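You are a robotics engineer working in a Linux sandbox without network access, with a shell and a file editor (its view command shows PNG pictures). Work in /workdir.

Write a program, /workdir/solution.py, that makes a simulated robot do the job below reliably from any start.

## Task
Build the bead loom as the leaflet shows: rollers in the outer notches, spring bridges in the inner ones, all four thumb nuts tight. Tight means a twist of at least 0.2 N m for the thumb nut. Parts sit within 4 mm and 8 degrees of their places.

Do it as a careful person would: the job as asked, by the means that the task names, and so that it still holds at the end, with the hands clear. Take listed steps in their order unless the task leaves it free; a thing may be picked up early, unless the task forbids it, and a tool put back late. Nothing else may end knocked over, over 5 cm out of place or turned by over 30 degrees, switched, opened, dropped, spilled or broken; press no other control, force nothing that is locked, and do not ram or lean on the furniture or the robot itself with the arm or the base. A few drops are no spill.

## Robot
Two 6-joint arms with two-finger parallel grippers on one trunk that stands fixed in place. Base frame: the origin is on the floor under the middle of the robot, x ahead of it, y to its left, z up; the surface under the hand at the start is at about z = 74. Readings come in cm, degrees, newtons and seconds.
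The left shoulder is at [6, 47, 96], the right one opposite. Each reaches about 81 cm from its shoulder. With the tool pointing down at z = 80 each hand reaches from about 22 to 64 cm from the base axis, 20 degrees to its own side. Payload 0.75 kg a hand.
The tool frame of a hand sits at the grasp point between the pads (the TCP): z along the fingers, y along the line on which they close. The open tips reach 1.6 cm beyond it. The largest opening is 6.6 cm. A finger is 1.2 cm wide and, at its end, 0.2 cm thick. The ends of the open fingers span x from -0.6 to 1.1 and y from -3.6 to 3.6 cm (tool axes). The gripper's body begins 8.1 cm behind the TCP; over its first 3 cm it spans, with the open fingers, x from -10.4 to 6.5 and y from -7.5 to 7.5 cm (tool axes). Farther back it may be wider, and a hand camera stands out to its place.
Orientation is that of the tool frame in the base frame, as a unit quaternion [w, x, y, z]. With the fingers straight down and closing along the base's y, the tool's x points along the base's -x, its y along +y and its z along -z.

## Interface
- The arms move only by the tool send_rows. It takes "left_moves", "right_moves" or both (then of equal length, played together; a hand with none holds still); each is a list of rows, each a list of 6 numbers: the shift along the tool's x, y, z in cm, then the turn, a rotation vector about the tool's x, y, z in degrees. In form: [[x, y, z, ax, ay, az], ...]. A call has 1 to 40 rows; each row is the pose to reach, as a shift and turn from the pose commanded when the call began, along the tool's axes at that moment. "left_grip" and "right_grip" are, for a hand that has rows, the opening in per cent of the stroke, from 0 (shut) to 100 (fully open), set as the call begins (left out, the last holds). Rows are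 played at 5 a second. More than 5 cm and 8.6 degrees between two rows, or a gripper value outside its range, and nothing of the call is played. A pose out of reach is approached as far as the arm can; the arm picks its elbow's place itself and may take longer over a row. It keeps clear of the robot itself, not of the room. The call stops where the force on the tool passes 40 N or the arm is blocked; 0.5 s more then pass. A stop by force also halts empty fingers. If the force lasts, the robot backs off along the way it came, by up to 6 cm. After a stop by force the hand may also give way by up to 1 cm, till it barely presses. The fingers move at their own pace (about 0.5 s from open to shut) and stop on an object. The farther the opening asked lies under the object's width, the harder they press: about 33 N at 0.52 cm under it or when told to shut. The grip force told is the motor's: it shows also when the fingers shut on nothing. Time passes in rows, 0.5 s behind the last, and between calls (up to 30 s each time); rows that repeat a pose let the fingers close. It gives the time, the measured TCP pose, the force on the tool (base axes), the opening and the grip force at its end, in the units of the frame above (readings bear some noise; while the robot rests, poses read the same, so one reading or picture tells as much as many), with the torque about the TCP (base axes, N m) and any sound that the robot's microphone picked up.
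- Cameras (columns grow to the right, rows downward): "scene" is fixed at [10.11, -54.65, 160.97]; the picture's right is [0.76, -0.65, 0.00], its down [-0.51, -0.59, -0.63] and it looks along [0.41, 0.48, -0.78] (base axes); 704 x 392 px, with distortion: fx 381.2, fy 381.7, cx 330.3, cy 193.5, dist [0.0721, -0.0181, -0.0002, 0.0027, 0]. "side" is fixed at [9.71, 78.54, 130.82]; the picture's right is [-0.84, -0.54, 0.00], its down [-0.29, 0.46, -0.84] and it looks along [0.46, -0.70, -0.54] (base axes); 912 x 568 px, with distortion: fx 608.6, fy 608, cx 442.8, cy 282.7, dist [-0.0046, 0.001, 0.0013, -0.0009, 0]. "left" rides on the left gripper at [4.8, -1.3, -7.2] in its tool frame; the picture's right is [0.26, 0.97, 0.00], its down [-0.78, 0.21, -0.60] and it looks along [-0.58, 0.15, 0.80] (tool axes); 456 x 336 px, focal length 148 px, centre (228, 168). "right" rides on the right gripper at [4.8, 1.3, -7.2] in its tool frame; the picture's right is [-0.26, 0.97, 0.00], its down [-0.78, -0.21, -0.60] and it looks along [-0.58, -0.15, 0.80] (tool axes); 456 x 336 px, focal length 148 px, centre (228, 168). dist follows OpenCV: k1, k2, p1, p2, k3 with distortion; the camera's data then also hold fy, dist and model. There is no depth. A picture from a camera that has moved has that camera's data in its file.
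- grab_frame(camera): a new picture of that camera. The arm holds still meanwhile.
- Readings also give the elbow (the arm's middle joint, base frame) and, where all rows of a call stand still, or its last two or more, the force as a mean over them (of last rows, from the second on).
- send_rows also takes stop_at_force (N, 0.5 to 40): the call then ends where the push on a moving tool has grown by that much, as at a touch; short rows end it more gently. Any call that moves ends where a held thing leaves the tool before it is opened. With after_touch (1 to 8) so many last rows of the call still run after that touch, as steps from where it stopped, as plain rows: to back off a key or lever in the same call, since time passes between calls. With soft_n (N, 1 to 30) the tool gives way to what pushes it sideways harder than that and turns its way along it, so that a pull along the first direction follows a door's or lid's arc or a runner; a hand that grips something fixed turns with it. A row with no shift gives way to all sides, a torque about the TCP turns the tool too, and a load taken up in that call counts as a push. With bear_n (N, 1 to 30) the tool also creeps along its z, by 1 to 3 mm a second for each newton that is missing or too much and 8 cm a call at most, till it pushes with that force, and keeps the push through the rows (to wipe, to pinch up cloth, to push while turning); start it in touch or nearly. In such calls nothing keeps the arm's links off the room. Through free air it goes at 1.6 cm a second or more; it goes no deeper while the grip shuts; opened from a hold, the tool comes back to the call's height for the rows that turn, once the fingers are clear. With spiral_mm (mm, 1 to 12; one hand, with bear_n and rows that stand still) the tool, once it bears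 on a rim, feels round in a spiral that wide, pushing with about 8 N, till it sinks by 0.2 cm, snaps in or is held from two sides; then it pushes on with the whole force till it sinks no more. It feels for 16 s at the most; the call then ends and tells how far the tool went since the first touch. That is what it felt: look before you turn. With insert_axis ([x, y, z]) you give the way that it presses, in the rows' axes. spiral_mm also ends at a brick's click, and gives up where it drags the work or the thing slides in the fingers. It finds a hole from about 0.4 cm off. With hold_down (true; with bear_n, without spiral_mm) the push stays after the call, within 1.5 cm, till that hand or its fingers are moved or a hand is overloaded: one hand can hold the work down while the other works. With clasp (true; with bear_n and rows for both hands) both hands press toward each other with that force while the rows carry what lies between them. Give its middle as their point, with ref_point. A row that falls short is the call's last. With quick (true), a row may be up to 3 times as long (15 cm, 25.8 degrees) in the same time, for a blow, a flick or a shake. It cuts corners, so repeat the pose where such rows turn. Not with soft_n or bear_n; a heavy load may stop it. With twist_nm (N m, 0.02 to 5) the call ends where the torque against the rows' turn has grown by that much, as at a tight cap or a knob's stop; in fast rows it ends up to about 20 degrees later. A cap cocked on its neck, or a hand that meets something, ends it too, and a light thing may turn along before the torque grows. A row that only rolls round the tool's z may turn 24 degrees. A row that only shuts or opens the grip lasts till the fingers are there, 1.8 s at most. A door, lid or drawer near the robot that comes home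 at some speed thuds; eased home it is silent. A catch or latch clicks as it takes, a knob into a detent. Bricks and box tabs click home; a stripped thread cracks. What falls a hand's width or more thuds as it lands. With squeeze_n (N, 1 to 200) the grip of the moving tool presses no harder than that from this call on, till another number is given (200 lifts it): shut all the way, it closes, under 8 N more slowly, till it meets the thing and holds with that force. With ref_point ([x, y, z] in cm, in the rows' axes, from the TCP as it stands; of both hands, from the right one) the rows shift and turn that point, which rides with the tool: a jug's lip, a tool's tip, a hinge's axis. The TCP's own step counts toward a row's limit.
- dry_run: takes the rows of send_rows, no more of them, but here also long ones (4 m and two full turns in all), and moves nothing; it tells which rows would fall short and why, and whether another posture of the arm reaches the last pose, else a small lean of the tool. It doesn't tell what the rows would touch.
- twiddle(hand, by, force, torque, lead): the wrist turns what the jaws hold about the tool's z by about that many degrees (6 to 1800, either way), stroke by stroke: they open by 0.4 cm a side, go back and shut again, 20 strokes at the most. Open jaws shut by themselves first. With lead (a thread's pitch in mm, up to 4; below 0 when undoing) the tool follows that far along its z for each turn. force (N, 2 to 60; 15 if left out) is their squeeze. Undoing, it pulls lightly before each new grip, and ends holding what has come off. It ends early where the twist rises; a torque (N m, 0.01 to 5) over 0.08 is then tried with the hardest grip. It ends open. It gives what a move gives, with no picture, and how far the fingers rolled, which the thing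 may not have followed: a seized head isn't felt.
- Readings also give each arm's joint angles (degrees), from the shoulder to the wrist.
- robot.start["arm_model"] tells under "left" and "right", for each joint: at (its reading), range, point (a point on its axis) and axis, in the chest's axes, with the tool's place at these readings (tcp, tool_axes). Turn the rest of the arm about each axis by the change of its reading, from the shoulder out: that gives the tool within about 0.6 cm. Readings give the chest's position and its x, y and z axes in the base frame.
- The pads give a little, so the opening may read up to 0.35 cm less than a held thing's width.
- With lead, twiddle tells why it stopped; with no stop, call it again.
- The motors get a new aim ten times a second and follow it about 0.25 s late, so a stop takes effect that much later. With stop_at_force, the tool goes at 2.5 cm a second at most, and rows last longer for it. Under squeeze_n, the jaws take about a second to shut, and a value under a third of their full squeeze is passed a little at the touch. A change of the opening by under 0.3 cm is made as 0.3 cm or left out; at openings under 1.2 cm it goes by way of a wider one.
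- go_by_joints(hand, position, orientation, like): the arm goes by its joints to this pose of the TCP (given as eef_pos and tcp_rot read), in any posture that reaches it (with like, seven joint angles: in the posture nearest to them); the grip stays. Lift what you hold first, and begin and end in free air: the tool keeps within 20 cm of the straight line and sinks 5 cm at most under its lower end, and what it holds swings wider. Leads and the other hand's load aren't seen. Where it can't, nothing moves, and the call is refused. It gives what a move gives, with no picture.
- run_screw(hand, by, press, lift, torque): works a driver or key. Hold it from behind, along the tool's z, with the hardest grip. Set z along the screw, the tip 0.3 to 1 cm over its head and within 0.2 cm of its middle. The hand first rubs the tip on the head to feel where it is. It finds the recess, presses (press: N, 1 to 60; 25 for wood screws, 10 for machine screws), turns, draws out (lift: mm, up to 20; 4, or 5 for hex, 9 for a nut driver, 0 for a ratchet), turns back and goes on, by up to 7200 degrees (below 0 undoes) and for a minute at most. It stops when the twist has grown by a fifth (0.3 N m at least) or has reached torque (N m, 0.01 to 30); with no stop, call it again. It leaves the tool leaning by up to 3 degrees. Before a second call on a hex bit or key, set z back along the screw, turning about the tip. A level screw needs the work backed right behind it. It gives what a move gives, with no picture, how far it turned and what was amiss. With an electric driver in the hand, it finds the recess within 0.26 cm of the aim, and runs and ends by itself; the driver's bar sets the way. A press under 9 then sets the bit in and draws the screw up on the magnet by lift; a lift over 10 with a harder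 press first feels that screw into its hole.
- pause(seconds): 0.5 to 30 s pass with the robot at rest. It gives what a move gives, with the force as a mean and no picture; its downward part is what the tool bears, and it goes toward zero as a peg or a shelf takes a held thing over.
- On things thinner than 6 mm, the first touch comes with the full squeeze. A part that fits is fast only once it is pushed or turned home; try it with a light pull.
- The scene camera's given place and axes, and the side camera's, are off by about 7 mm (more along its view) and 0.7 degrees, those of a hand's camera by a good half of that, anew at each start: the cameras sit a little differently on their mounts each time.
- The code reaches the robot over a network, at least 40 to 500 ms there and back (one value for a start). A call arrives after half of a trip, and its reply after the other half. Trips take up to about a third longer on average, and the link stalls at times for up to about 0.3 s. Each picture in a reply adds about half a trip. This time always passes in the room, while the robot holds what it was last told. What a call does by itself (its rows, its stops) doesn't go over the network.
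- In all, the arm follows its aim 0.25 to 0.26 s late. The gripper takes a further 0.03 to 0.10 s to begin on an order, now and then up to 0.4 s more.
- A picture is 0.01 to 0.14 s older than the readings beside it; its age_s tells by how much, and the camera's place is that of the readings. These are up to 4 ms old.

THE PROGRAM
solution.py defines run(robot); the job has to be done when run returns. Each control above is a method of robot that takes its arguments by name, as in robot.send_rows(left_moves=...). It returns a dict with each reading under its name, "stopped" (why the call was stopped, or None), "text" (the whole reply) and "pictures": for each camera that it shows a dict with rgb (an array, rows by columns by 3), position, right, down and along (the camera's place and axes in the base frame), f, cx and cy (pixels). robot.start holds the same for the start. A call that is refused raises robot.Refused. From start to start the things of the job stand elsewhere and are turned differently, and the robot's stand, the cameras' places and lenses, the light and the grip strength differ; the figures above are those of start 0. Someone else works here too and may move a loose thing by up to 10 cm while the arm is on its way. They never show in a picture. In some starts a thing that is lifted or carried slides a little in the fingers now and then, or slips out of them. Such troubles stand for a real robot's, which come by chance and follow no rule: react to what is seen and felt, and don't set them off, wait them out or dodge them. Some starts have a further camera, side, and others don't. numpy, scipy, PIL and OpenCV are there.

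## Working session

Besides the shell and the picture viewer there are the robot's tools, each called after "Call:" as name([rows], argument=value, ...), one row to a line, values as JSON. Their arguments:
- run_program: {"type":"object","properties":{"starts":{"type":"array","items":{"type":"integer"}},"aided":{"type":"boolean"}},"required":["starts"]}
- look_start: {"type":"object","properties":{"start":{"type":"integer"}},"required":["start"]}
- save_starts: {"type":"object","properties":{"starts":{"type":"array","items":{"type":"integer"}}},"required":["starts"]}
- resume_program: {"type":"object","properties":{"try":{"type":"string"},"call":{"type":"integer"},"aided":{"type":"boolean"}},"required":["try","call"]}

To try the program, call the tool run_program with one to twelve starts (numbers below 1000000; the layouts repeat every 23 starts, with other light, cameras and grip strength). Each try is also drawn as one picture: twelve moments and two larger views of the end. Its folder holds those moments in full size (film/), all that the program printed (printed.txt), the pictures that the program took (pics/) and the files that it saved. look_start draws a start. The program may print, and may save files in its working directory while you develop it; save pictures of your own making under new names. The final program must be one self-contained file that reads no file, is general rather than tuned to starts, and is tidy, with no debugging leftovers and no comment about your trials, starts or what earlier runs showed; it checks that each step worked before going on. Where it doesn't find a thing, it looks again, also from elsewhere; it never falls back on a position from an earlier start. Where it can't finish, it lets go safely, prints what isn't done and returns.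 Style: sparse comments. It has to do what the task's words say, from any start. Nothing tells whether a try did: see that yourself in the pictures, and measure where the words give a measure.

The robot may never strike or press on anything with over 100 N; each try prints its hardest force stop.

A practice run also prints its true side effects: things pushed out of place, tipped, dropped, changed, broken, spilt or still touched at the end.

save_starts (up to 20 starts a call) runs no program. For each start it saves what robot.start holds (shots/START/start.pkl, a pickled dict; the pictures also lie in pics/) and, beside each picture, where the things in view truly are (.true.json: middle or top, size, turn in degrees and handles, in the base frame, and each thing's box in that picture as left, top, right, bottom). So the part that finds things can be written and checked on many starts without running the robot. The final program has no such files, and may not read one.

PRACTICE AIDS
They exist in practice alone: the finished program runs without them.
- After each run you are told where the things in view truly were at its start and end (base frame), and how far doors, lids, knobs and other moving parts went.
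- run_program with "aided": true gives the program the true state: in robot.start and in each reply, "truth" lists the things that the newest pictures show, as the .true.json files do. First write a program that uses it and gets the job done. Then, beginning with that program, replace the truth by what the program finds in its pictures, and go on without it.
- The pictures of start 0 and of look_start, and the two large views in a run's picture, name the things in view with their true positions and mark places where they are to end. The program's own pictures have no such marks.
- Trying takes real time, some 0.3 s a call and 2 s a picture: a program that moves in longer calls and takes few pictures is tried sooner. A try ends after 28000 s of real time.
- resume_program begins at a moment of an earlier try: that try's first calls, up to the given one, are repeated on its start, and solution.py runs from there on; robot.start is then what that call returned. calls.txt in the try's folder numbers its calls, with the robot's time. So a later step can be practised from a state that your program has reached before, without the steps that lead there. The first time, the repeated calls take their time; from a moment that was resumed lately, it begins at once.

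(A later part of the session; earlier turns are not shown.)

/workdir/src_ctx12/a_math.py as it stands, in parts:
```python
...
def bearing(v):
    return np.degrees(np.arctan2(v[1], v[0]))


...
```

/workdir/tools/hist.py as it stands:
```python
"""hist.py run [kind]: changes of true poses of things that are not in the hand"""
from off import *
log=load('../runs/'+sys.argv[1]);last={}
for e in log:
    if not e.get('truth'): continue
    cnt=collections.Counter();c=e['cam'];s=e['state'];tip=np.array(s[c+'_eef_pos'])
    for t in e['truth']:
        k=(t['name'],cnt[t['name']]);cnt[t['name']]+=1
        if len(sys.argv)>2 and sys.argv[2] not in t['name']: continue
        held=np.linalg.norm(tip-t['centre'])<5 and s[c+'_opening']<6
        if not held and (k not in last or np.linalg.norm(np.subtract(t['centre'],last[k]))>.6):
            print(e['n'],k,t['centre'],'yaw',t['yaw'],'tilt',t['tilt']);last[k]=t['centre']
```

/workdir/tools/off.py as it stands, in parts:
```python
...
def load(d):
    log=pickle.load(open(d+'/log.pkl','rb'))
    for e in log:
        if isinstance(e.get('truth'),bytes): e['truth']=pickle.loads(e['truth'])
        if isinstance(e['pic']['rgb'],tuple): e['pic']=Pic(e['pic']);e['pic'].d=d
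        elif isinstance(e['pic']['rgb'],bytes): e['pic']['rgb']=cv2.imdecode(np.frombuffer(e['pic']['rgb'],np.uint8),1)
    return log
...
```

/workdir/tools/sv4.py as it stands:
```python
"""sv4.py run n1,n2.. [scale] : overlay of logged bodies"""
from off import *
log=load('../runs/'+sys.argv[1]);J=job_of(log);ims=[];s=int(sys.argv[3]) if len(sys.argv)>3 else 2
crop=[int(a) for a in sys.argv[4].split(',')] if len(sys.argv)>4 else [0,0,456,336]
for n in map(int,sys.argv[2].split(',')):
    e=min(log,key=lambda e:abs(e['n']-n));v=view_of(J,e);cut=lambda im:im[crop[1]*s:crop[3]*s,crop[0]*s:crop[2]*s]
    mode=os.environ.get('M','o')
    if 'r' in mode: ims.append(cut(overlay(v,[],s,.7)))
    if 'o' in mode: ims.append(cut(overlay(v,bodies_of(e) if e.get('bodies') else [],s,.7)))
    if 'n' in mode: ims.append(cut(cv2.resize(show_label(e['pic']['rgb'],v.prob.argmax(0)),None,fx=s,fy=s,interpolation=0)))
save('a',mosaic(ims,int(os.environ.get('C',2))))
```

Call:
run_program(starts=[169,192,168,183,172,167,171,164,161,174,181,182], aided=true)

```text
start 169: the program ran to its end; ended at 1819 s after 1031 calls; force stops 0; side effects: none; picture: runs/036_start169/film.png
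truly, at the start (base frame, cm): loom base middle [47.9, 7.5, 78.4], turned 8.0 degrees; warp roller middle [44.5, 41.0, 75.9], turned -83.0 degrees; spring bridge middle [45.1, 36.1, 76.3], turned -83.0 degrees; loom cheek middle [65.7, 39.8, 76.7], turned -90.0 degrees; clamp bar middle [55.1, 37.0, 75.3], turned -42.0 degrees; loom cheek middle [71.8, 39.0, 76.7], turned -111.0 degrees; clamp bar middle [47.4, 28.6, 75.3], turned -83.0 degrees; warp roller middle [50.4, -32.5, 75.9], turned -94.0 degrees; spring bridge middle [50.8, -27.5, 76.3], turned -94.0 degrees; loom cheek middle [63.7, -20.6, 77.5], turned -94.0 degrees; clamp bar middle [58.0, -20.2, 75.3], turned -94.0 degrees; loom cheek middle [70.4, -33.1, 74.9], turned -105.0 degrees; clamp bar middle [52.6, -19.9, 75.3], turned -94.0 degrees; thumb nut middle [45.8, 19.6, 74.7], turned 93.0 degrees; thumb nut middle [40.8, 29.8, 75.5], turned -101.0 degrees; thumb nut middle [48.6, -16.3, 75.5], turned 26.0 degrees
truly, at the end (base frame, cm): loom base middle [35.7, 2.7, 78.4], turned 80.0 degrees; warp roller middle [37.7, 14.3, 80.0], turned -100.0 degrees; spring bridge middle [37.1, 10.7, 81.1], turned -100.0 degrees; loom cheek middle [42.1, 11.8, 78.2], turned 80.0 degrees; clamp bar middle [32.7, 13.5, 81.0], turned -100.0 degrees; loom cheek middle [32.6, 13.4, 78.2], turned 80.0 degrees; clamp bar middle [42.1, 11.7, 81.0], turned -99.0 degrees; warp roller middle [33.7, -8.9, 80.0], turned -100.0 degrees; spring bridge middle [34.3, -5.2, 81.1], turned -100.0 degrees; loom cheek middle [29.2, -6.3, 78.2], turned 80.0 degrees; clamp bar middle [38.7, -7.9, 81.0], turned -100.0 degrees; loom cheek middle [38.7, -7.9, 78.2], turned -100.0 degrees; clamp bar middle [29.2, -6.3, 81.0],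 turned -101.0 degrees; thumb nut middle [42.1, 11.8, 82.3], turned 32.0 degrees; thumb nut middle [32.7, 13.4, 82.3], turned -139.0 degrees; thumb nut middle [29.2, -6.3, 82.3], turned 39.0 degrees
The loom is built and all four nuts are tight.
seated ccccrrbbbbbbnnnn cpu 108 ['235940']

start 192: the program ran to its end; ended at 1388 s after 629 calls; force stops 0; side effects: none; picture: runs/036_start192/film.png
truly, at the start (base frame, cm): loom base middle [47.9, 7.5, 78.4], turned 8.0 degrees; warp roller middle [44.5, 41.0, 75.9], turned -83.0 degrees; spring bridge middle [45.1, 36.1, 76.3], turned -83.0 degrees; loom cheek middle [65.7, 39.8, 76.7], turned -90.0 degrees; clamp bar middle [55.1, 37.0, 75.3], turned -42.0 degrees; loom cheek middle [71.8, 39.0, 76.7], turned -111.0 degrees; clamp bar middle [47.4, 28.6, 75.3], turned -83.0 degrees; warp roller middle [50.4, -32.5, 75.9], turned -94.0 degrees; spring bridge middle [50.8, -27.5, 76.3], turned -94.0 degrees; loom cheek middle [63.7, -20.6, 77.5], turned -94.0 degrees; clamp bar middle [58.0, -20.2, 75.3], turned -94.0 degrees; loom cheek middle [70.4, -33.1, 74.9], turned -105.0 degrees; clamp bar middle [52.6, -19.9, 75.3], turned -94.0 degrees; thumb nut middle [45.8, 19.6, 74.7], turned 93.0 degrees; thumb nut middle [40.8, 29.8, 75.5], turned -101.0 degrees; thumb nut middle [48.6, -16.3, 75.5], turned 26.0 degrees
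truly, at the end (base frame, cm): loom base middle [37.6, 1.3, 78.4], turned 82.0 degrees; warp roller middle [44.5, 41.0, 75.9], turned -83.0 degrees; spring bridge middle [45.1, 36.1, 76.3], turned -83.0 degrees; loom cheek middle [34.2, 11.9, 78.2], turned -98.0 degrees; clamp bar middle [55.1, 37.0, 75.3], turned -42.0 degrees; loom cheek middle [43.7, 10.6, 78.2], turned 82.0 degrees; clamp bar middle [47.4, 28.6, 75.3], turned -83.0 degrees; warp roller middle [50.3, -32.5, 75.9], turned -94.0 degrees; spring bridge middle [50.6, -27.5, 76.3], turned -94.0 degrees; loom cheek middle [31.4, -8.0, 78.2], turned 83.0 degrees; clamp bar middle [58.0, -20.3, 75.3], turned -94.0 degrees; loom cheek middle [78.1, -37.8, 74.9], turned -45.0 degrees; clamp bar middle [52.5, -19.9, 75.3], turned -94.0 degrees; thumb nut middle [45.8, 19.6, 74.7], turned 93.0 degrees; thumb nut middle [40.8, 29.8, 75.5], turned -101.0 degrees; thumb nut middle [48.5, -16.3, 75.5], turned 25.0 degrees
Again: the fingers did not close on the cheek
Again: the fingers did not close on the cheek
Again: the fingers do not get down
Again: there is no way to take a cheek
Again: there is no way to take a cheek
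Again: there is no way to take a cheek
Again: there is no way to take a cheek
Again: there is no way to take a cheek
Again: there is no way to take a cheek
Not done: 1 cheek(s) not in place, 2 roller(s) not in place, 2 bridge(s) not in place, 4 bar(s) not in place, 4 nut(s) not in place, 4 nut(s) not tight
seated -ccc------------ cpu 266 ['237444']

start 168: the program ran to its end; ended at 2492 s after 1355 calls; force stops 0; side effects: none; picture: runs/036_start168/film.png
truly, at the start (base frame, cm): loom base middle [53.7, -6.8, 78.4], turned 177.0 degrees; warp roller middle [53.9, 23.8, 75.9], turned 141.0 degrees; spring bridge middle [40.4, 15.8, 75.5], turned -179.0 degrees; loom cheek middle [62.0, 12.3, 77.5], turned -90.0 degrees; clamp bar middle [56.3, 12.3, 75.3], turned -90.0 degrees; loom cheek middle [76.1, 23.2, 76.7], turned 112.0 degrees; clamp bar middle [50.8, 12.3, 75.3], turned -90.0 degrees; warp roller middle [46.7, -48.1, 75.9], turned -86.0 degrees; spring bridge middle [54.1, -42.5, 76.3], turned 69.0 degrees; loom cheek middle [63.8, -32.3, 77.5], turned -116.0 degrees; clamp bar middle [56.3, -35.3, 75.3], turned -90.0 degrees; loom cheek middle [68.8, -49.2, 75.3], turned 52.0 degrees; clamp bar middle [50.8, -35.3, 75.3], turned -90.0 degrees; thumb nut middle [56.6, 4.6, 74.7], turned 117.0 degrees; thumb nut middle [45.0, 14.9, 75.5], turned 90.0 degrees; thumb nut middle [40.5, -29.0, 74.7], turned -7.0 degrees
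truly, at the end (base frame, cm): loom base middle [35.8, -5.9, 78.4], turned 100.0 degrees; warp roller middle [33.9, 5.8, 80.0], turned 100.0 degrees; spring bridge middle [34.5, 2.1, 81.1], turned -80.0 degrees; loom cheek middle [29.4, 3.1, 78.2], turned -80.0 degrees; clamp bar middle [29.4, 3.2, 81.0], turned -80.0 degrees; loom cheek middle [42.3, -14.9, 78.2], turned -80.0 degrees; clamp bar middle [38.8, 4.8, 81.0], turned -81.0 degrees; warp roller middle [38.0, -17.6, 80.0], turned -80.0 degrees; spring bridge middle [37.2, -13.9, 81.1], turned 100.0 degrees; loom cheek middle [32.9, -16.5, 78.2], turned -80.0 degrees; clamp bar middle [42.2, -14.9, 81.0], turned -81.0 degrees; loom cheek middle [38.9, 4.8, 78.2], turned -80.0 degrees; clamp bar middle [32.9, -16.5, 81.0], turned -81.0 degrees; thumb nut middle [38.8, 4.8, 82.3], turned -32.0 degrees; thumb nut middle [29.4, 3.2, 82.3], turned 16.0 degrees; thumb nut middle [42.3, -14.9, 82.3], turned 19.0 degrees
Again: the hand did not get there: it fell short
Again: the hand did not get there: it fell short
Again: the hand did not get there: stopped in row 5 (left hand): the held thing left the tool; the commanded pose is now the measured one
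Again: the nut has slipped out
Again: the nut has slipped out
The loom is built and all four nuts are tight.
seated ccccrrbbbbbbnnnn cpu 164 ['240956']

start 183: the program ran to its end; ended at 2146 s after 1096 calls; force stops 0; side effects: none; picture: runs/036_start183/film.png
truly, at the start (base frame, cm): loom base middle [43.9, -4.2, 78.4], turned -9.0 degrees; warp roller middle [44.5, 25.0, 75.9], turned -90.0 degrees; spring bridge middle [54.6, 30.6, 74.6], turned -81.0 degrees; loom cheek middle [66.6, 24.3, 76.7], turned -157.0 degrees; clamp bar middle [51.3, 12.3, 75.3], turned -90.0 degrees; loom cheek middle [57.0, 22.7, 77.5], turned -90.0 degrees; clamp bar middle [46.6, 13.9, 75.3], turned -97.0 degrees; warp roller middle [39.8, -52.2, 75.6], turned 16.0 degrees; spring bridge middle [40.1, -36.1, 76.3], turned -179.0 degrees; loom cheek middle [57.0, -35.3, 77.5], turned -90.0 degrees; clamp bar middle [51.6, -37.6, 75.3], turned -72.0 degrees; loom cheek middle [58.5, -46.4, 77.5], turned 53.0 degrees; clamp bar middle [45.8, -35.3, 75.3], turned -90.0 degrees; thumb nut middle [29.7, 9.7, 74.7], turned -71.0 degrees; thumb nut middle [41.9, 13.5, 75.5], turned -155.0 degrees; thumb nut middle [35.9, -30.9, 75.0], turned 101.0 degrees
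truly, at the end (base frame, cm): loom base middle [31.0, -6.4, 78.4], turned 99.0 degrees; warp roller middle [29.3, 5.3, 80.0], turned -81.0 degrees; spring bridge middle [29.8, 1.7, 81.1], turned -81.0 degrees; loom cheek middle [34.2, 4.3, 78.2], turned -81.0 degrees; clamp bar middle [34.1, 4.2, 81.0], turned -81.0 degrees; loom cheek middle [24.8, 2.7, 78.2], turned -81.0 degrees; clamp bar middle [24.7, 2.7, 81.0], turned -81.0 degrees; warp roller middle [32.9, -18.0, 80.0], turned 99.0 degrees; spring bridge middle [32.2, -14.3, 81.1], turned 99.0 degrees; loom cheek middle [37.3, -15.4, 78.2], turned -81.0 degrees; clamp bar middle [37.3, -15.4, 81.0], turned 99.0 degrees; loom cheek middle [27.9, -16.9, 78.2], turned 99.0 degrees; clamp bar middle [27.9, -16.9, 81.0], turned -81.0 degrees; thumb nut middle [34.2, 4.3, 82.3], turned -67.0 degrees; thumb nut middle [24.7, 2.8, 82.3], turned 176.0 degrees; thumb nut middle [37.3, -15.5, 82.3], turned 170.0 degrees
The loom is built and all four nuts are tight.
seated ccccrrbbbbbbnnnn cpu 122 ['235968']

start 172: the program ran to its end; ended at 2349 s after 1431 calls; force stops 0; side effects: none; picture: runs/036_start172/film.png
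truly, at the start (base frame, cm): loom base middle [53.2, 10.1, 78.4], turned 85.0 degrees; warp roller middle [29.0, 50.8, 75.1], turned -15.0 degrees; spring bridge middle [44.5, 40.0, 76.3], turned -90.0 degrees; loom cheek middle [57.0, 32.3, 77.5], turned -90.0 degrees; clamp bar middle [55.1, 40.9, 75.3], turned -60.0 degrees; loom cheek middle [74.2, 44.1, 76.7], turned -137.0 degrees; clamp bar middle [45.8, 32.3, 75.3], turned -90.0 degrees; warp roller middle [43.5, -27.5, 75.9], turned -87.0 degrees; spring bridge middle [43.3, -22.5, 76.3], turned -87.0 degrees; loom cheek middle [57.2, -16.4, 77.5], turned -173.0 degrees; clamp bar middle [53.3, -23.2, 75.3], turned -85.0 degrees; loom cheek middle [69.5, -27.6, 76.7], turned -105.0 degrees; clamp bar middle [54.2, -10.7, 75.3], turned 117.0 degrees; thumb nut middle [28.8, 22.3, 74.7], turned 161.0 degrees; thumb nut middle [42.8, 45.0, 75.6], turned -45.0 degrees; thumb nut middle [36.0, -32.0, 74.8], turned -147.0 degrees
truly, at the end (base frame, cm): loom base middle [32.6, 7.9, 78.4], turned 85.0 degrees; warp roller middle [33.7, 19.7, 80.0], turned -95.0 degrees; spring bridge middle [33.3, 16.0, 81.1], turned -95.0 degrees; loom cheek middle [28.7, 18.3, 78.2], turned -95.0 degrees; clamp bar middle [28.7, 18.3, 81.0], turned -93.0 degrees; loom cheek middle [38.2, 17.5, 78.2], turned -95.0 degrees; clamp bar middle [38.3, 17.5, 81.0], turned -95.0 degrees; warp roller middle [31.8, -3.8, 80.0], turned -95.0 degrees; spring bridge middle [31.9, -0.1, 81.1], turned -95.0 degrees; loom cheek middle [27.0, -1.6, 78.2], turned -95.0 degrees; clamp bar middle [26.9, -1.6, 81.0], turned -95.0 degrees; loom cheek middle [36.5, -2.4, 78.2], turned -95.0 degrees; clamp bar middle [36.5, -2.4, 81.0],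 turned -95.0 degrees; thumb nut middle [28.7, 18.3, 82.3], turned -167.0 degrees; thumb nut middle [38.2, 17.5, 82.3], turned 146.0 degrees; thumb nut middle [36.5, -2.4, 82.3], turned -133.0 degrees
Again: the nut is jammed between the rails
Again: the nut is jammed between the rails
Again: the hand did not get there: stopped in row 5 (left hand): the held thing left the tool; the commanded pose is now the measured one
Again: the nut has slipped out
Again: the nut is no longer where it was
Again: the hand did not get there: it fell short
Again: the hand did not get there: it fell short
Again: the hand did not get there: it fell short
Again: the hand did not get there: it fell short
Again: the hand did not get there: it fell short
Again: the fingers did not close on the nut
The loom is built and all four nuts are tight.
seated ccccrrbbbbbbnnnn cpu 202 ['244940']

start 167: the program ran to its end; ended at 1184 s after 587 calls; force stops 0; side effects: none; picture: runs/036_start167/film.png
truly, at the start (base frame, cm): loom base middle [47.1, -5.8, 78.4], turned -11.0 degrees; warp roller middle [31.1, 37.6, 75.1], turned 157.0 degrees; spring bridge middle [49.5, 25.0, 76.3], turned -90.0 degrees; loom cheek middle [62.0, 17.3, 77.5], turned -90.0 degrees; clamp bar middle [56.3, 17.3, 75.3], turned -90.0 degrees; loom cheek middle [69.1, 29.2, 74.9], turned 86.0 degrees; clamp bar middle [52.4, 30.1, 75.3], turned -175.0 degrees; warp roller middle [41.9, -45.4, 75.7], turned 79.0 degrees; spring bridge middle [55.7, -41.5, 76.3], turned 175.0 degrees; loom cheek middle [63.8, -31.1, 77.5], turned -91.0 degrees; clamp bar middle [58.1, -31.0, 75.3], turned -91.0 degrees; loom cheek middle [63.6, -41.5, 77.5], turned -91.0 degrees; clamp bar middle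 [52.6, -30.9, 75.3], turned -91.0 degrees; thumb nut middle [33.0, 9.8, 74.7], turned 170.0 degrees; thumb nut middle [51.7, 20.5, 75.5], turned 158.0 degrees; thumb nut middle [49.6, -24.7, 74.8], turned 41.0 degrees
truly, at the end (base frame, cm): loom base middle [37.9, -3.2, 78.4], turned 82.0 degrees; warp roller middle [31.1, 37.6, 75.1], turned 157.0 degrees; spring bridge middle [49.5, 25.0, 76.3], turned -90.0 degrees; loom cheek middle [34.6, 7.3, 78.2], turned -98.0 degrees; clamp bar middle [56.3, 17.3, 75.3], turned -90.0 degrees; loom cheek middle [81.4, 25.8, 74.9], turned 83.0 degrees; clamp bar middle [52.4, 30.1, 75.3], turned -175.0 degrees; warp roller middle [41.9, -45.4, 75.7], turned 79.0 degrees; spring bridge middle [55.7, -41.4, 76.3], turned 175.0 degrees; loom cheek middle [41.1, -13.9, 78.2], turned 81.0 degrees; clamp bar middle [58.1, -31.0, 75.3], turned -91.0 degrees; loom cheek middle [31.7, -12.4, 78.2], turned -98.0 degrees; clamp bar middle [52.6, -30.9, 75.3], turned -91.0 degrees; thumb nut middle [31.7, 10.0, 74.7], turned 168.0 degrees; thumb nut middle [51.7, 20.5, 75.5], turned 158.0 degrees; thumb nut middle [49.6, -24.7, 74.8], turned 41.0 degrees
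Again: the fingers did not close on the cheek
Again: there is no way to take a cheek
Again: there is no way to take a cheek
Again: there is no way to take a cheek
Again: there is no way to take a cheek
Again: there is no way to take a cheek
Again: there is no way to take a cheek
Again: there is no way to take a cheek
Again: there is no way to take a cheek
Not done: 1 cheek(s) not in place, 2 roller(s) not in place, 2 bridge(s) not in place, 4 bar(s) not in place, 4 nut(s) not in place, 4 nut(s) not tight
seated c-cc------------ cpu 212 ['236012']

start 171: the program ran to its end; ended at 1723 s after 1122 calls; force stops 0; side effects: none; picture: runs/036_start171/film.png
truly, at the start (base frame, cm): loom base middle [42.8, 5.5, 78.4], turned -93.0 degrees; warp roller middle [45.2, 41.8, 75.9], turned 61.0 degrees; spring bridge middle [39.5, 35.0, 76.3], turned -90.0 degrees; loom cheek middle [53.9, 28.7, 77.5], turned -123.0 degrees; clamp bar middle [46.3, 27.3, 75.3], turned -90.0 degrees; loom cheek middle [59.4, 41.2, 74.9], turned -76.0 degrees; clamp bar middle [37.9, 30.6, 75.3], turned -35.0 degrees; warp roller middle [41.6, -33.5, 75.9], turned -89.0 degrees; spring bridge middle [39.4, -26.4, 76.3], turned -88.0 degrees; loom cheek middle [54.0, -23.9, 77.5], turned -86.0 degrees; clamp bar middle [48.1, -20.6, 75.3], turned -89.0 degrees; loom cheek middle [56.3, -34.3, 77.5], turned 49.0 degrees; clamp bar middle [38.2, -19.0, 75.3], turned -163.0 degrees; thumb nut middle [33.2, 25.2, 75.5], turned -3.0 degrees; thumb nut middle [30.4, 31.8, 74.8], turned -36.0 degrees; thumb nut middle [30.4, -17.8, 74.7], turned 180.0 degrees
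truly, at the end (base frame, cm): loom base middle [36.4, 2.9, 78.4], turned -101.0 degrees; warp roller middle [38.7, 14.4, 80.0], turned 79.0 degrees; spring bridge middle [38.1, 10.8, 81.1], turned -101.0 degrees; loom cheek middle [33.6, 13.6, 78.2], turned 79.0 degrees; clamp bar middle [43.0, 11.7, 81.0], turned -100.0 degrees; loom cheek middle [43.0, 11.8, 78.2], turned 79.0 degrees; clamp bar middle [33.6, 13.6, 81.0], turned -97.0 degrees; warp roller middle [34.2, -8.7, 80.0], turned -101.0 degrees; spring bridge middle [34.8, -5.1, 81.1], turned -101.0 degrees; loom cheek middle [39.3, -7.9, 78.2], turned -101.0 degrees; clamp bar middle [39.3, -7.8, 81.0], turned -101.0 degrees; loom cheek middle [29.8, -6.0, 78.2], turned 79.0 degrees; clamp bar middle [29.8, -6.0, 81.0], turned -101.0 degrees; thumb nut middle [33.6, 13.6, 82.3], turned -32.0 degrees; thumb nut middle [43.0, 11.8, 82.3], turned -119.0 degrees; thumb nut middle [29.8, -6.0, 82.3], turned 176.0 degrees
The loom is built and all four nuts are tight.
seated ccccrrbbbbbbnnnn cpu 114 ['235476']

start 164: the program ran to its end; ended at 1278 s after 683 calls; force stops 0; side effects: loom roller1 on the floor; picture: runs/036_start164/film.png
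truly, at the start (base frame, cm): loom base middle [42.5, -9.6, 78.4], turned 177.0 degrees; warp roller middle [41.6, 27.3, 75.9], turned 82.0 degrees; spring bridge middle [30.7, 27.3, 74.6], turned -31.0 degrees; loom cheek middle [53.0, 18.4, 77.5], turned -88.0 degrees; clamp bar middle [47.3, 18.2, 75.3], turned -88.0 degrees; loom cheek middle [64.7, 30.5, 76.7], turned 161.0 degrees; clamp bar middle [41.8, 18.0, 75.3], turned -88.0 degrees; warp roller middle [32.5, -46.4, 75.9], turned 67.0 degrees; spring bridge middle [30.6, -39.2, 76.2], turned -89.0 degrees; loom cheek middle [69.1, -43.0, 76.7], turned 51.0 degrees; clamp bar middle [47.7, -41.7, 75.3], turned -32.0 degrees; loom cheek middle [51.9, -30.4, 77.5], turned -65.0 degrees; clamp bar middle [30.3, -32.7, 75.2], turned 9.0 degrees; thumb nut middle [32.0, 10.9, 74.7], turned -175.0 degrees; thumb nut middle [50.7, 30.9, 75.5], turned 81.0 degrees; thumb nut middle [43.9, -23.9, 74.7], turned -141.0 degrees
truly, at the end (base frame, cm): loom base middle [31.1, -6.5, 78.4], turned -93.0 degrees; warp roller middle [31.8, 5.3, 80.0], turned 87.0 degrees; spring bridge middle [30.7, 27.3, 74.6], turned 2.0 degrees; loom cheek middle [26.7, 3.7, 78.2], turned -93.0 degrees; clamp bar middle [47.3, 18.2, 75.3], turned -88.0 degrees; loom cheek middle [36.4, 3.2, 78.2], turned 87.0 degrees; clamp bar middle [41.8, 18.0, 75.3], turned -88.0 degrees; warp roller middle [8.3, -59.2, 1.1], turned -125.0 degrees; spring bridge middle [30.6, -39.2, 76.2], turned -89.0 degrees; loom cheek middle [35.4, -16.7, 78.2], turned 87.0 degrees; clamp bar middle [47.7, -41.7, 75.3], turned -32.0 degrees; loom cheek middle [25.9, -16.2, 78.2], turned 87.0 degrees; clamp bar middle [30.3, -32.7, 75.2], turned 9.0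 degrees; thumb nut middle [32.0, 10.9, 74.7], turned -175.0 degrees; thumb nut middle [50.7, 30.9, 75.5], turned 81.0 degrees; thumb nut middle [43.9, -23.9, 74.7], turned -141.0 degrees
Again: the roller has slipped out
Again: no loose roller is in sight
Again: no loose roller is in sight
Again: no loose roller is in sight
Again: no loose roller is in sight
Again: no loose roller is in sight
Again: no loose roller is in sight
Again: no loose roller is in sight
Again: no loose roller is in sight
Not done: 1 roller(s) not in place, 2 bridge(s) not in place, 4 bar(s) not in place, 4 nut(s) not in place, 4 nut(s) not tight
seated cccc-r---------- cpu 155 ['240548']

start 161: the program ran to its end; ended at 1888 s after 1155 calls; force stops 0; side effects: none; picture: runs/036_start161/film.png
truly, at the start (base frame, cm): loom base middle [48.8, -2.3, 78.4], turned -98.0 degrees; warp roller middle [42.8, 45.1, 75.1], turned 106.0 degrees; spring bridge middle [51.5, 30.5, 76.3], turned 89.0 degrees; loom cheek middle [65.4, 29.9, 77.5], turned -178.0 degrees; clamp bar middle [58.2, 23.2, 75.3], turned -85.0 degrees; loom cheek middle [77.5, 36.8, 76.7], turned 108.0 degrees; clamp bar middle [54.7, 22.9, 75.3], turned 104.0 degrees; warp roller middle [41.5, -42.4, 75.6], turned -37.0 degrees; spring bridge middle [47.7, -26.1, 76.3], turned -159.0 degrees; loom cheek middle [64.0, -22.8, 77.5], turned -33.0 degrees; clamp bar middle [53.6, -24.1, 75.3], turned 66.0 degrees; loom cheek middle [63.1, -38.9, 77.5], turned -86.0 degrees; clamp bar middle [56.3, -37.7, 75.3], turned -38.0 degrees; thumb nut middle [42.4, 19.2, 75.3], turned 95.0 degrees; thumb nut middle [61.5, 34.6, 75.5], turned 115.0 degrees; thumb nut middle [40.6, -23.2, 74.8], turned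 -178.0 degrees
truly, at the end (base frame, cm): loom base middle [37.9, 0.6, 78.4], turned -95.0 degrees; warp roller middle [38.9, 12.4, 80.0], turned 85.0 degrees; spring bridge middle [38.6, 8.7, 81.1], turned 85.0 degrees; loom cheek middle [34.0, 11.0, 78.2], turned 85.0 degrees; clamp bar middle [43.5, 10.2, 81.0], turned -96.0 degrees; loom cheek middle [43.4, 10.2, 78.2], turned 85.0 degrees; clamp bar middle [33.9, 11.0, 81.0], turned 86.0 degrees; warp roller middle [37.0, -11.1, 80.0], turned -95.0 degrees; spring bridge middle [37.2, -7.5, 81.1], turned 85.0 degrees; loom cheek middle [41.8, -9.7, 78.2], turned 85.0 degrees; clamp bar middle [32.3, -8.9, 81.0], turned 85.0 degrees; loom cheek middle [32.3, -8.9, 78.2], turned -95.0 degrees; clamp bar middle [41.8, -9.7, 81.0], turned 88.0 degrees; thumb nut middle [43.5, 10.2, 82.3], turned 133.0 degrees; thumb nut middle [33.9, 11.0, 82.3], turned 72.0 degrees; thumb nut middle [32.2, -8.9, 82.3], turned -132.0 degrees
Again: the fingers did not close on the bar
The loom is built and all four nuts are tight.
seated ccccrrbbbbbbnnnn cpu 128 ['240312']

start 174: the program ran to its end; ended at 1942 s after 1226 calls; force stops 0; side effects: none; picture: runs/036_start174/film.png
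truly, at the start (base frame, cm): loom base middle [43.0, -4.4, 78.4], turned 5.0 degrees; warp roller middle [44.5, 30.0, 75.9], turned -90.0 degrees; spring bridge middle [44.5, 25.0, 76.3], turned -90.0 degrees; loom cheek middle [58.9, 19.1, 77.5], turned -35.0 degrees; clamp bar middle [45.0, 19.6, 75.3], turned -84.0 degrees; loom cheek middle [64.9, 28.7, 76.7], turned -123.0 degrees; clamp bar middle [35.8, 25.3, 74.9], turned -93.0 degrees; warp roller middle [44.2, -57.2, 75.1], turned -58.0 degrees; spring bridge middle [44.5, -37.2, 76.3], turned -94.0 degrees; loom cheek middle [65.0, -44.4, 76.7], turned -172.0 degrees; clamp bar middle [37.5, -30.8, 75.3], turned -118.0 degrees; loom cheek middle [58.8, -32.9, 77.5], turned -171.0 degrees; clamp bar middle [54.2, -24.5, 75.1], turned -167.0 degrees; thumb nut middle [44.6, 10.8, 75.3], turned -2.0 degrees; thumb nut middle [52.1, 19.7, 75.5], turned -72.0 degrees; thumb nut middle [42.8, -23.4, 75.0], turned 31.0 degrees
truly, at the end (base frame, cm): loom base middle [33.0, -1.8, 78.4], turned 76.0 degrees; warp roller middle [35.8, 9.7, 80.0], turned -103.0 degrees; spring bridge middle [34.8, 6.1, 81.1], turned -104.0 degrees; loom cheek middle [30.6, 9.0, 78.2], turned -104.0 degrees; clamp bar middle [30.6, 9.0, 81.0], turned -104.0 degrees; loom cheek middle [40.0, 6.8, 78.2], turned 77.0 degrees; clamp bar middle [40.0, 6.8, 81.0], turned -103.0 degrees; warp roller middle [30.3, -13.3, 80.0], turned -104.0 degrees; spring bridge middle [31.2, -9.7, 81.1], turned -104.0 degrees; loom cheek middle [35.3, -12.7, 78.2], turned -104.0 degrees; clamp bar middle [26.0, -10.4, 81.0], turned 74.0 degrees; loom cheek middle [26.0, -10.4, 78.2], turned -104.0 degrees; clamp bar middle [35.3, -12.6, 81.0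], turned -106.0 degrees; thumb nut middle [25.9, -10.4, 82.3], turned 23.0 degrees; thumb nut middle [30.7, 9.0, 82.3], turned -132.0 degrees; thumb nut middle [35.3, -12.7, 82.3], turned 50.0 degrees
Again: no loose bar is in sight
The loom is built and all four nuts are tight.
seated ccccrrbbbbbbnnnn cpu 152 ['235760']

start 181: the program ran to its end; ended at 2224 s after 1281 calls; force stops 0; side effects: none; picture: runs/036_start181/film.png
truly, at the start (base frame, cm): loom base middle [42.6, 0.3, 78.4], turned 177.0 degrees; warp roller middle [38.3, 52.7, 75.1], turned -116.0 degrees; spring bridge middle [39.5, 35.0, 76.3], turned -90.0 degrees; loom cheek middle [52.8, 28.9, 77.5], turned -41.0 degrees; clamp bar middle [42.6, 29.7, 75.3], turned -121.0 degrees; loom cheek middle [53.5, 38.3, 77.5], turned -136.0 degrees; clamp bar middle [30.8, 26.4, 74.9], turned -88.0 degrees; warp roller middle [46.1, -34.5, 75.9], turned 109.0 degrees; spring bridge middle [39.5, -28.0, 76.3], turned -90.0 degrees; loom cheek middle [52.3, -22.8, 77.5], turned 79.0 degrees; clamp bar middle [42.2, -14.2, 74.9], turned 177.0 degrees; loom cheek middle [63.2, -32.3, 76.7], turned -46.0 degrees; clamp bar middle [33.5, -34.4, 75.3], turned 86.0 degrees; thumb nut middle [37.4, 22.5, 75.5], turned 152.0 degrees; thumb nut middle [35.7, 28.7, 75.5], turned -150.0 degrees; thumb nut middle [33.4, -13.8, 75.3], turned -5.0 degrees
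truly, at the end (base frame, cm): loom base middle [32.2, 3.8, 78.4], turned 80.0 degrees; warp roller middle [34.3, 15.4, 80.0], turned -100.0 degrees; spring bridge middle [33.5, 11.8, 81.1], turned -100.0 degrees; loom cheek middle [29.2, 14.4, 78.2], turned -100.0 degrees; clamp bar middle [29.1, 14.4, 81.0], turned 81.0 degrees; loom cheek middle [38.7, 12.8, 78.2], turned 80.0 degrees; clamp bar middle [38.7, 12.8, 81.0], turned 79.0 degrees; warp roller middle [30.0, -7.8, 80.0], turned 80.0 degrees; spring bridge middle [30.7, -4.2, 81.1], turned -100.0 degrees; loom cheek middle [25.8, -5.2, 78.2], turned 80.0 degrees; clamp bar middle [35.2, -6.9, 81.0], turned -101.0 degrees; loom cheek middle [35.2, -6.9, 78.2], turned 80.0 degrees; clamp bar middle [25.7, -5.2, 81.0], turned 79.0 degrees; thumb nut middle [38.6, 12.8, 82.3], turned 163.0 degrees; thumb nut middle [29.2, 14.4, 82.3], turned 161.0 degrees; thumb nut middle [35.2, -6.9, 82.3], turned -63.0 degrees
Again: no loose bar is in sight
Again: no loose bar is in sight
The loom is built and all four nuts are tight.
seated ccccrrbbbbbbnnnn cpu 149 ['241520']

start 182: the program ran to its end; ended at 2013 s after 1258 calls; force stops 0; side effects: none; picture: runs/036_start182/film.png
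truly, at the start (base frame, cm): loom base middle [43.8, -5.9, 78.4], turned 62.0 degrees; warp roller middle [34.0, 28.8, 75.9], turned 87.0 degrees; spring bridge middle [40.6, 25.2, 76.3], turned -88.0 degrees; loom cheek middle [53.3, 17.9, 77.5], turned -88.0 degrees; clamp bar middle [47.6, 17.7, 75.3], turned -88.0 degrees; loom cheek middle [52.9, 32.2, 77.5], turned -54.0 degrees; clamp bar middle [40.4, 20.4, 75.3], turned -11.0 degrees; warp roller middle [39.5, -43.0, 75.9], turned -90.0 degrees; spring bridge middle [39.5, -38.0, 76.3], turned -90.0 degrees; loom cheek middle [52.0, -30.3, 77.5], turned -90.0 degrees; clamp bar middle [46.3, -30.3, 75.3], turned -90.0 degrees; loom cheek middle [61.6, -43.0, 76.7], turned -133.0 degrees; clamp bar middle [40.8, -30.3, 75.3], turned -90.0 degrees; thumb nut middle [32.4, 15.5, 75.2], turned 150.0 degrees; thumb nut middle [43.6, 30.1, 75.5], turned 122.0 degrees; thumb nut middle [34.6, -25.7, 75.5], turned -141.0 degrees
truly, at the end (base frame, cm): loom base middle [35.3, -2.3, 78.4], turned 82.0 degrees; warp roller middle [37.1, 9.3, 80.0], turned 82.0 degrees; spring bridge middle [36.5, 5.7, 81.1], turned -98.0 degrees; loom cheek middle [32.0, 8.2, 78.2], turned -98.0 degrees; clamp bar middle [41.5, 6.8, 81.0], turned -99.0 degrees; loom cheek middle [41.5, 6.9, 78.2], turned 82.0 degrees; clamp bar middle [31.9, 8.2, 81.0], turned -98.0 degrees; warp roller middle [33.7, -14.0, 80.0], turned -99.0 degrees; spring bridge middle [34.0, -10.4, 81.1], turned -99.0 degrees; loom cheek middle [38.6, -13.0, 78.2], turned -98.0 degrees; clamp bar middle [38.5, -12.9, 81.0], turned -98.0 degrees; loom cheek middle [29.1, -11.5, 78.2], turned -98.0 degrees; clamp bar middle [29.0, -11.5, 81.0], turned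 -99.0 degrees; thumb nut middle [41.5, 6.9, 82.3], turned 8.0 degrees; thumb nut middle [32.0, 8.3, 82.3], turned 45.0 degrees; thumb nut middle [29.1, -11.5, 82.3], turned -164.0 degrees
Again: the hand did not get there: stopped in row 5 (left hand): the held thing left the tool; the commanded pose is now the measured one
Again: the cheek has slipped out
The loom is built and all four nuts are tight.
seated ccccrrbbbbbbnnnn cpu 114 ['234736']
```

```bash
cd /workdir; for r in 192 167 169; do echo == $r; grep -B1 -A6 "take.*w 2.84\|take.*w 4.97" runs/036_start$r/dev.txt | grep -v "LAG\|checkpoint\|survey\|misfit" | cut -c1-180; done; cd tools; python3 hist.py ../runs/036_start192 cheek | tail -4; python3 hist.py ../runs/036_start167 cheek | tail -2; echo == 164; grep -A5 "inspect roller" ../runs/036_start164/dev.txt | cut -c1-180 | tail -7; python3 hist.py ../runs/036_start164 roller; grep -h DRAG ../runs/036_*/dev.txt | cut -c1-150
```

```text
== 192
[209 407s] inspect cheek [ 71.4  -31.45  74.7 ] up [-0.02  1.   -0.06] moved [0.15 3.91] fix [-0.09 -0.05  0.24  0.03 -0.17  0.19]
[209 407s] take right cheek tilt 37 cost 20.472963553332065 w 2.84 q [ 18. -11.  28. -29.  44.  48.]
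[217 426s]   closed at 3.42 for 2.84
[217 426s] TROUBLE the fingers did not close on the cheek
[268 541s] inspect cheek [ 70.96 -32.09  74.63] up [-0.02  1.   -0.01] moved [0.13 1.8 ] fix [-0.22  0.16  0.08  0.14  0.21  0.31]
[268 541s] take right cheek tilt 30 cost 20 w 2.84 q [  17.   -9.   23.  -20.   52. -141.]
[275 557s]   closed at 3.38 for 2.84
[275 557s] TROUBLE the fingers did not close on the cheek
[326 672s] inspect cheek [ 70.8  -32.58  74.61] up [-0.01  1.    0.  ] moved [0.19 1.1 ] fix [-0.15  0.03 -0.02 -0.01  0.19  0.14]
== 167
[204 375s] inspect cheek [68.47 29.56 74.82] up [-0.01  1.   -0.01] moved [0.13 0.78] fix [-0.12 -0.08  0.01 -0.12  0.12  0.02]
[204 375s] take left cheek tilt 30 cost 21.226497308097983 w 2.84 q [-17. -17.  38.   9.  40. -19.]
[210 385s]   closed at 3.4 for 2.84
[210 385s] TROUBLE the fingers did not close on the cheek
[260 497s] inspect cheek [75.69 29.13 74.89] up [ 0.    1.   -0.01] moved [0.11 0.26] fix [-0.11 -0.04  0.17 -0.11  0.02 -0.05]
[261 514s]     push err [-0.15 -0.08 -0.21] F [-8.1, 2.1, 0.7]
== 169
[208 406s] inspect cheek [ 71.36 -31.42  74.74] up [-0.02  1.   -0.02] moved [0.29 2.04] fix [-0.12 -0.1   0.14 -0.05 -0.    0.11]
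[208 406s] take right cheek tilt 39 cost 20.472963553332065 w 2.84 q [ 19. -12.  32. -33.  41.  53.]
[215 423s]   held [-0.24 -0.05  0.22 -0.75 -1.27 -0.68] support [ 89. 147.] fill 0.91 open 2.68
[215 423s] HANDOVER [42.  6. 91.] q [ 47. -37.  58.  75.  40. -92.] [-26. -55.  95. -84.  54.  31.] gap -0.3
[229 458s]   held [ 0.02  0.02 -0.09  0.07 -0.31 -0.09] support [180. 227.] fill 0.98 open 1.77
[229 458s] set_down [36.    2.   75.95] [0. 0. 1.] tilt 0
[241 485s] inspect cheek [35.98  2.08 78.7 ] up [0. 0. 1.] moved [0.11 0.31] fix [ 0.08  0.14 -0.15 -0.18 -0.05  0.07]
344 ('loom cheek', 3) [74.4, -34.5, 74.9] yaw -53.0 tilt 90
355 ('loom cheek', 3) [75.1, -35.0, 74.9] yaw -52.0 tilt 90
408 ('loom cheek', 3) [76.5, -36.4, 74.9] yaw -36.0 tilt 90
421 ('loom cheek', 3) [78.1, -37.8, 74.9] yaw -45.0 tilt 90
282 ('loom cheek', 1) [79.4, 25.6, 74.9] yaw 106.0 tilt 90
295 ('loom cheek', 1) [81.4, 25.8, 74.9] yaw 83.0 tilt 90
== 164
--
[338 604s] inspect roller [ 31.58 -46.18  76.11] up [-0.  0.  1.] moved [  2.23 179.9 ] fix [ 0.04  0.01 -0.11  0.05 -0.11  0.13]
[338 604s] take right roller tilt 0 cost 0 w 2.2 q [  1. -67. 129.   1.  27.  24.]
[344 610s]   held [-0.95 -0.03  0.5  -0.01 -0.45  0.77] support [101. 118.] fill 0.98 open 2.04
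[345 612s]   > send_rows {} | stopped in row 5 (right hand): the held thing left the tool; the commanded pose is now the measured one
[345 612s] TROUBLE the roller has slipped out
[346 613s]   > send_rows {'right_grip': 37.87878787878788} | heard: thud
4 ('warp roller', 0) [41.6, 27.3, 75.9] yaw 82.0 tilt 0
4 ('warp roller', 1) [32.5, -46.4, 75.9] yaw 67.0 tilt 0
331 ('warp roller', 0) [31.8, 5.3, 80.0] yaw 87.0 tilt 15
349 ('warp roller', 1) [8.3, -59.2, 1.1] yaw -125.0 tilt 33
[56 104s] DRAG [18, 18] [0.53, 0.53] [(0.55, [5.8, -3.9, -5.1], 25), (0.55, [4.0, 4.5, -4.5], 10)]
[56 112s] DRAG [37, 37] [0.55, 0.55] [(0.0, [-5.0, 7.3, -0.7], 25), (0.53, [6.8, 7.2, -2.4], 10)]
[116 229s] DRAG [16, 16] [0.55, 0.54] [(0.53, [4.4, -5.0, -3.7], 25), (0.55, [-3.2, -2.7, -2.0], 9)]
[56 119s] DRAG [57, 57] [0.55, 0.53] [(0.55, [-2.7, 5.1, -0.5], 39), (0.53, [-2.9, -7.9, -0.8], 25)]
[57 125s] DRAG [43, 43] [0.55, 0.55] [(0.55, [-6.0, 5.5, 1.9], 25), (0.55, [2.1, 3.8, -7.7], 25)]
[58 122s] DRAG [45, 45] [0.53, 0.53] [(0.53, [2.2, -2.6, -6.0], 10), (0.53, [-4.3, -5.9, 1.8], 25)]
[55 100s] DRAG [14, 14] [0.56, 0.56] [(0.56, [3.6, -3.3, -4.4], 10), (0.56, [5.2, 4.3, -5.4], 24)]
[57 107s] DRAG [36, 36] [0.53, 0.54] [(0.54, [2.4, -4.1, -6.2], 10), (0.54, [3.2, 4.9, -5.4], 25)]
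[59 111s] DRAG [46, 46] [0.53, 0.53] [(0.53, [3.7, -3.7, -0.5], 25), (0.53, [-4.9, -4.6, 1.9], 10)]
[56 119s] DRAG [49, 49] [0.54, 0.54] [(0.54, [-6.6, 4.7, 4.3], 10), (0.54, [2.8, 3.8, -7.7], 24)]
[56 108s] DRAG [20, 20] [0.55, 0.55] [(0.55, [5.3, -8.6, -7.9], 10), (0.55, [-3.3, -4.6, 7.1], 25)]
[58 134s] DRAG [49, 49] [0.51, 0.54] [(0.51, [3.7, -1.8, -0.6], 40), (0.54, [-3.4, -3.3, -1.2], 10)]
[119 268s] DRAG [12, 12] [0.54, 0.54] [(0.54, [4.2, -6.3, -3.3], 25), (0.54, [-3.3, -4.1, 2.1], 10)]
[57 121s] DRAG [41, 41] [0.54, 0.54] [(0.54, [3.8, -3.3, -5.7], 10), (0.54, [-3.4, -4.2, 0.0], 25)]
```

```bash
cd /workdir/tools; M=o python3 sv4.py 036_start164 336,338,344 2 2>&1 | tail -3; sed -n '332,346p' ../runs/036_start164/calls.txt | tr '\n' ';'; python3 - <<'E'
from off import *
log=load('../runs/036_start164')
last=None
for e in log:
    if e.get('bodies') and e['n']<346:
        r=[T for k,T,s in e['bodies'] if k=='roller' and T[1,3]<-30]
        B=e['bodies'][0][1];tb=[t for t in e['truth'] if 'base' in t['name']]
        if r and (last is None or np.abs(r[0][:3,3]-last).max()>.1): print(e['n'],r[0][:3,3].round(2),round(bearing(r[0][:3,0])),B[:2,3].round(2),tb and tb[0]['centre']);last=r[0][:3,3]
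E
```

```text
332 591.3 s send_rows;333 591.4 s grab_frame;334 596.1 s send_rows;335 599.5 s send_rows;336 599.7 s grab_frame;337 603.6 s send_rows;338 603.8 s grab_frame;339 605.3 s send_rows;340 606.2 s send_rows;341 607.4 s send_rows;342 608.5 s send_rows;343 609.5 s send_rows;344 609.7 s grab_frame;345 612.0 s send_rows;346 613.1 s send_rows;4 [ 33.16 -46.96  75.23] 157 [42.25 -9.76] [42.5, -9.6, 78.4]
64 [ 32.41 -46.75  75.23] 158 [32.06 -7.07] [32.3, -6.9, 78.4]
124 [ 33.41 -47.09  75.2 ] 157 [31.04 -6.87] [31.2, -6.7, 78.4]
205 [ 33.34 -47.21  75.14] 159 [30.9  -6.65] [31.1, -6.5, 78.4]
236 [ 33.04 -47.59  75.17] 157 [31.02 -6.51] [31.1, -6.5, 78.4]
336 [ 33.2  -47.4   75.11] 157 [30.91 -6.43] [31.1, -6.5, 78.4]
338 [ 31.58 -46.18  76.11] -23 [30.91 -6.43] [31.1, -6.5, 78.4]
344 [ 32.69 -46.41  78.81] -24 [30.91 -6.43] [31.1, -6.5, 78.4]
```

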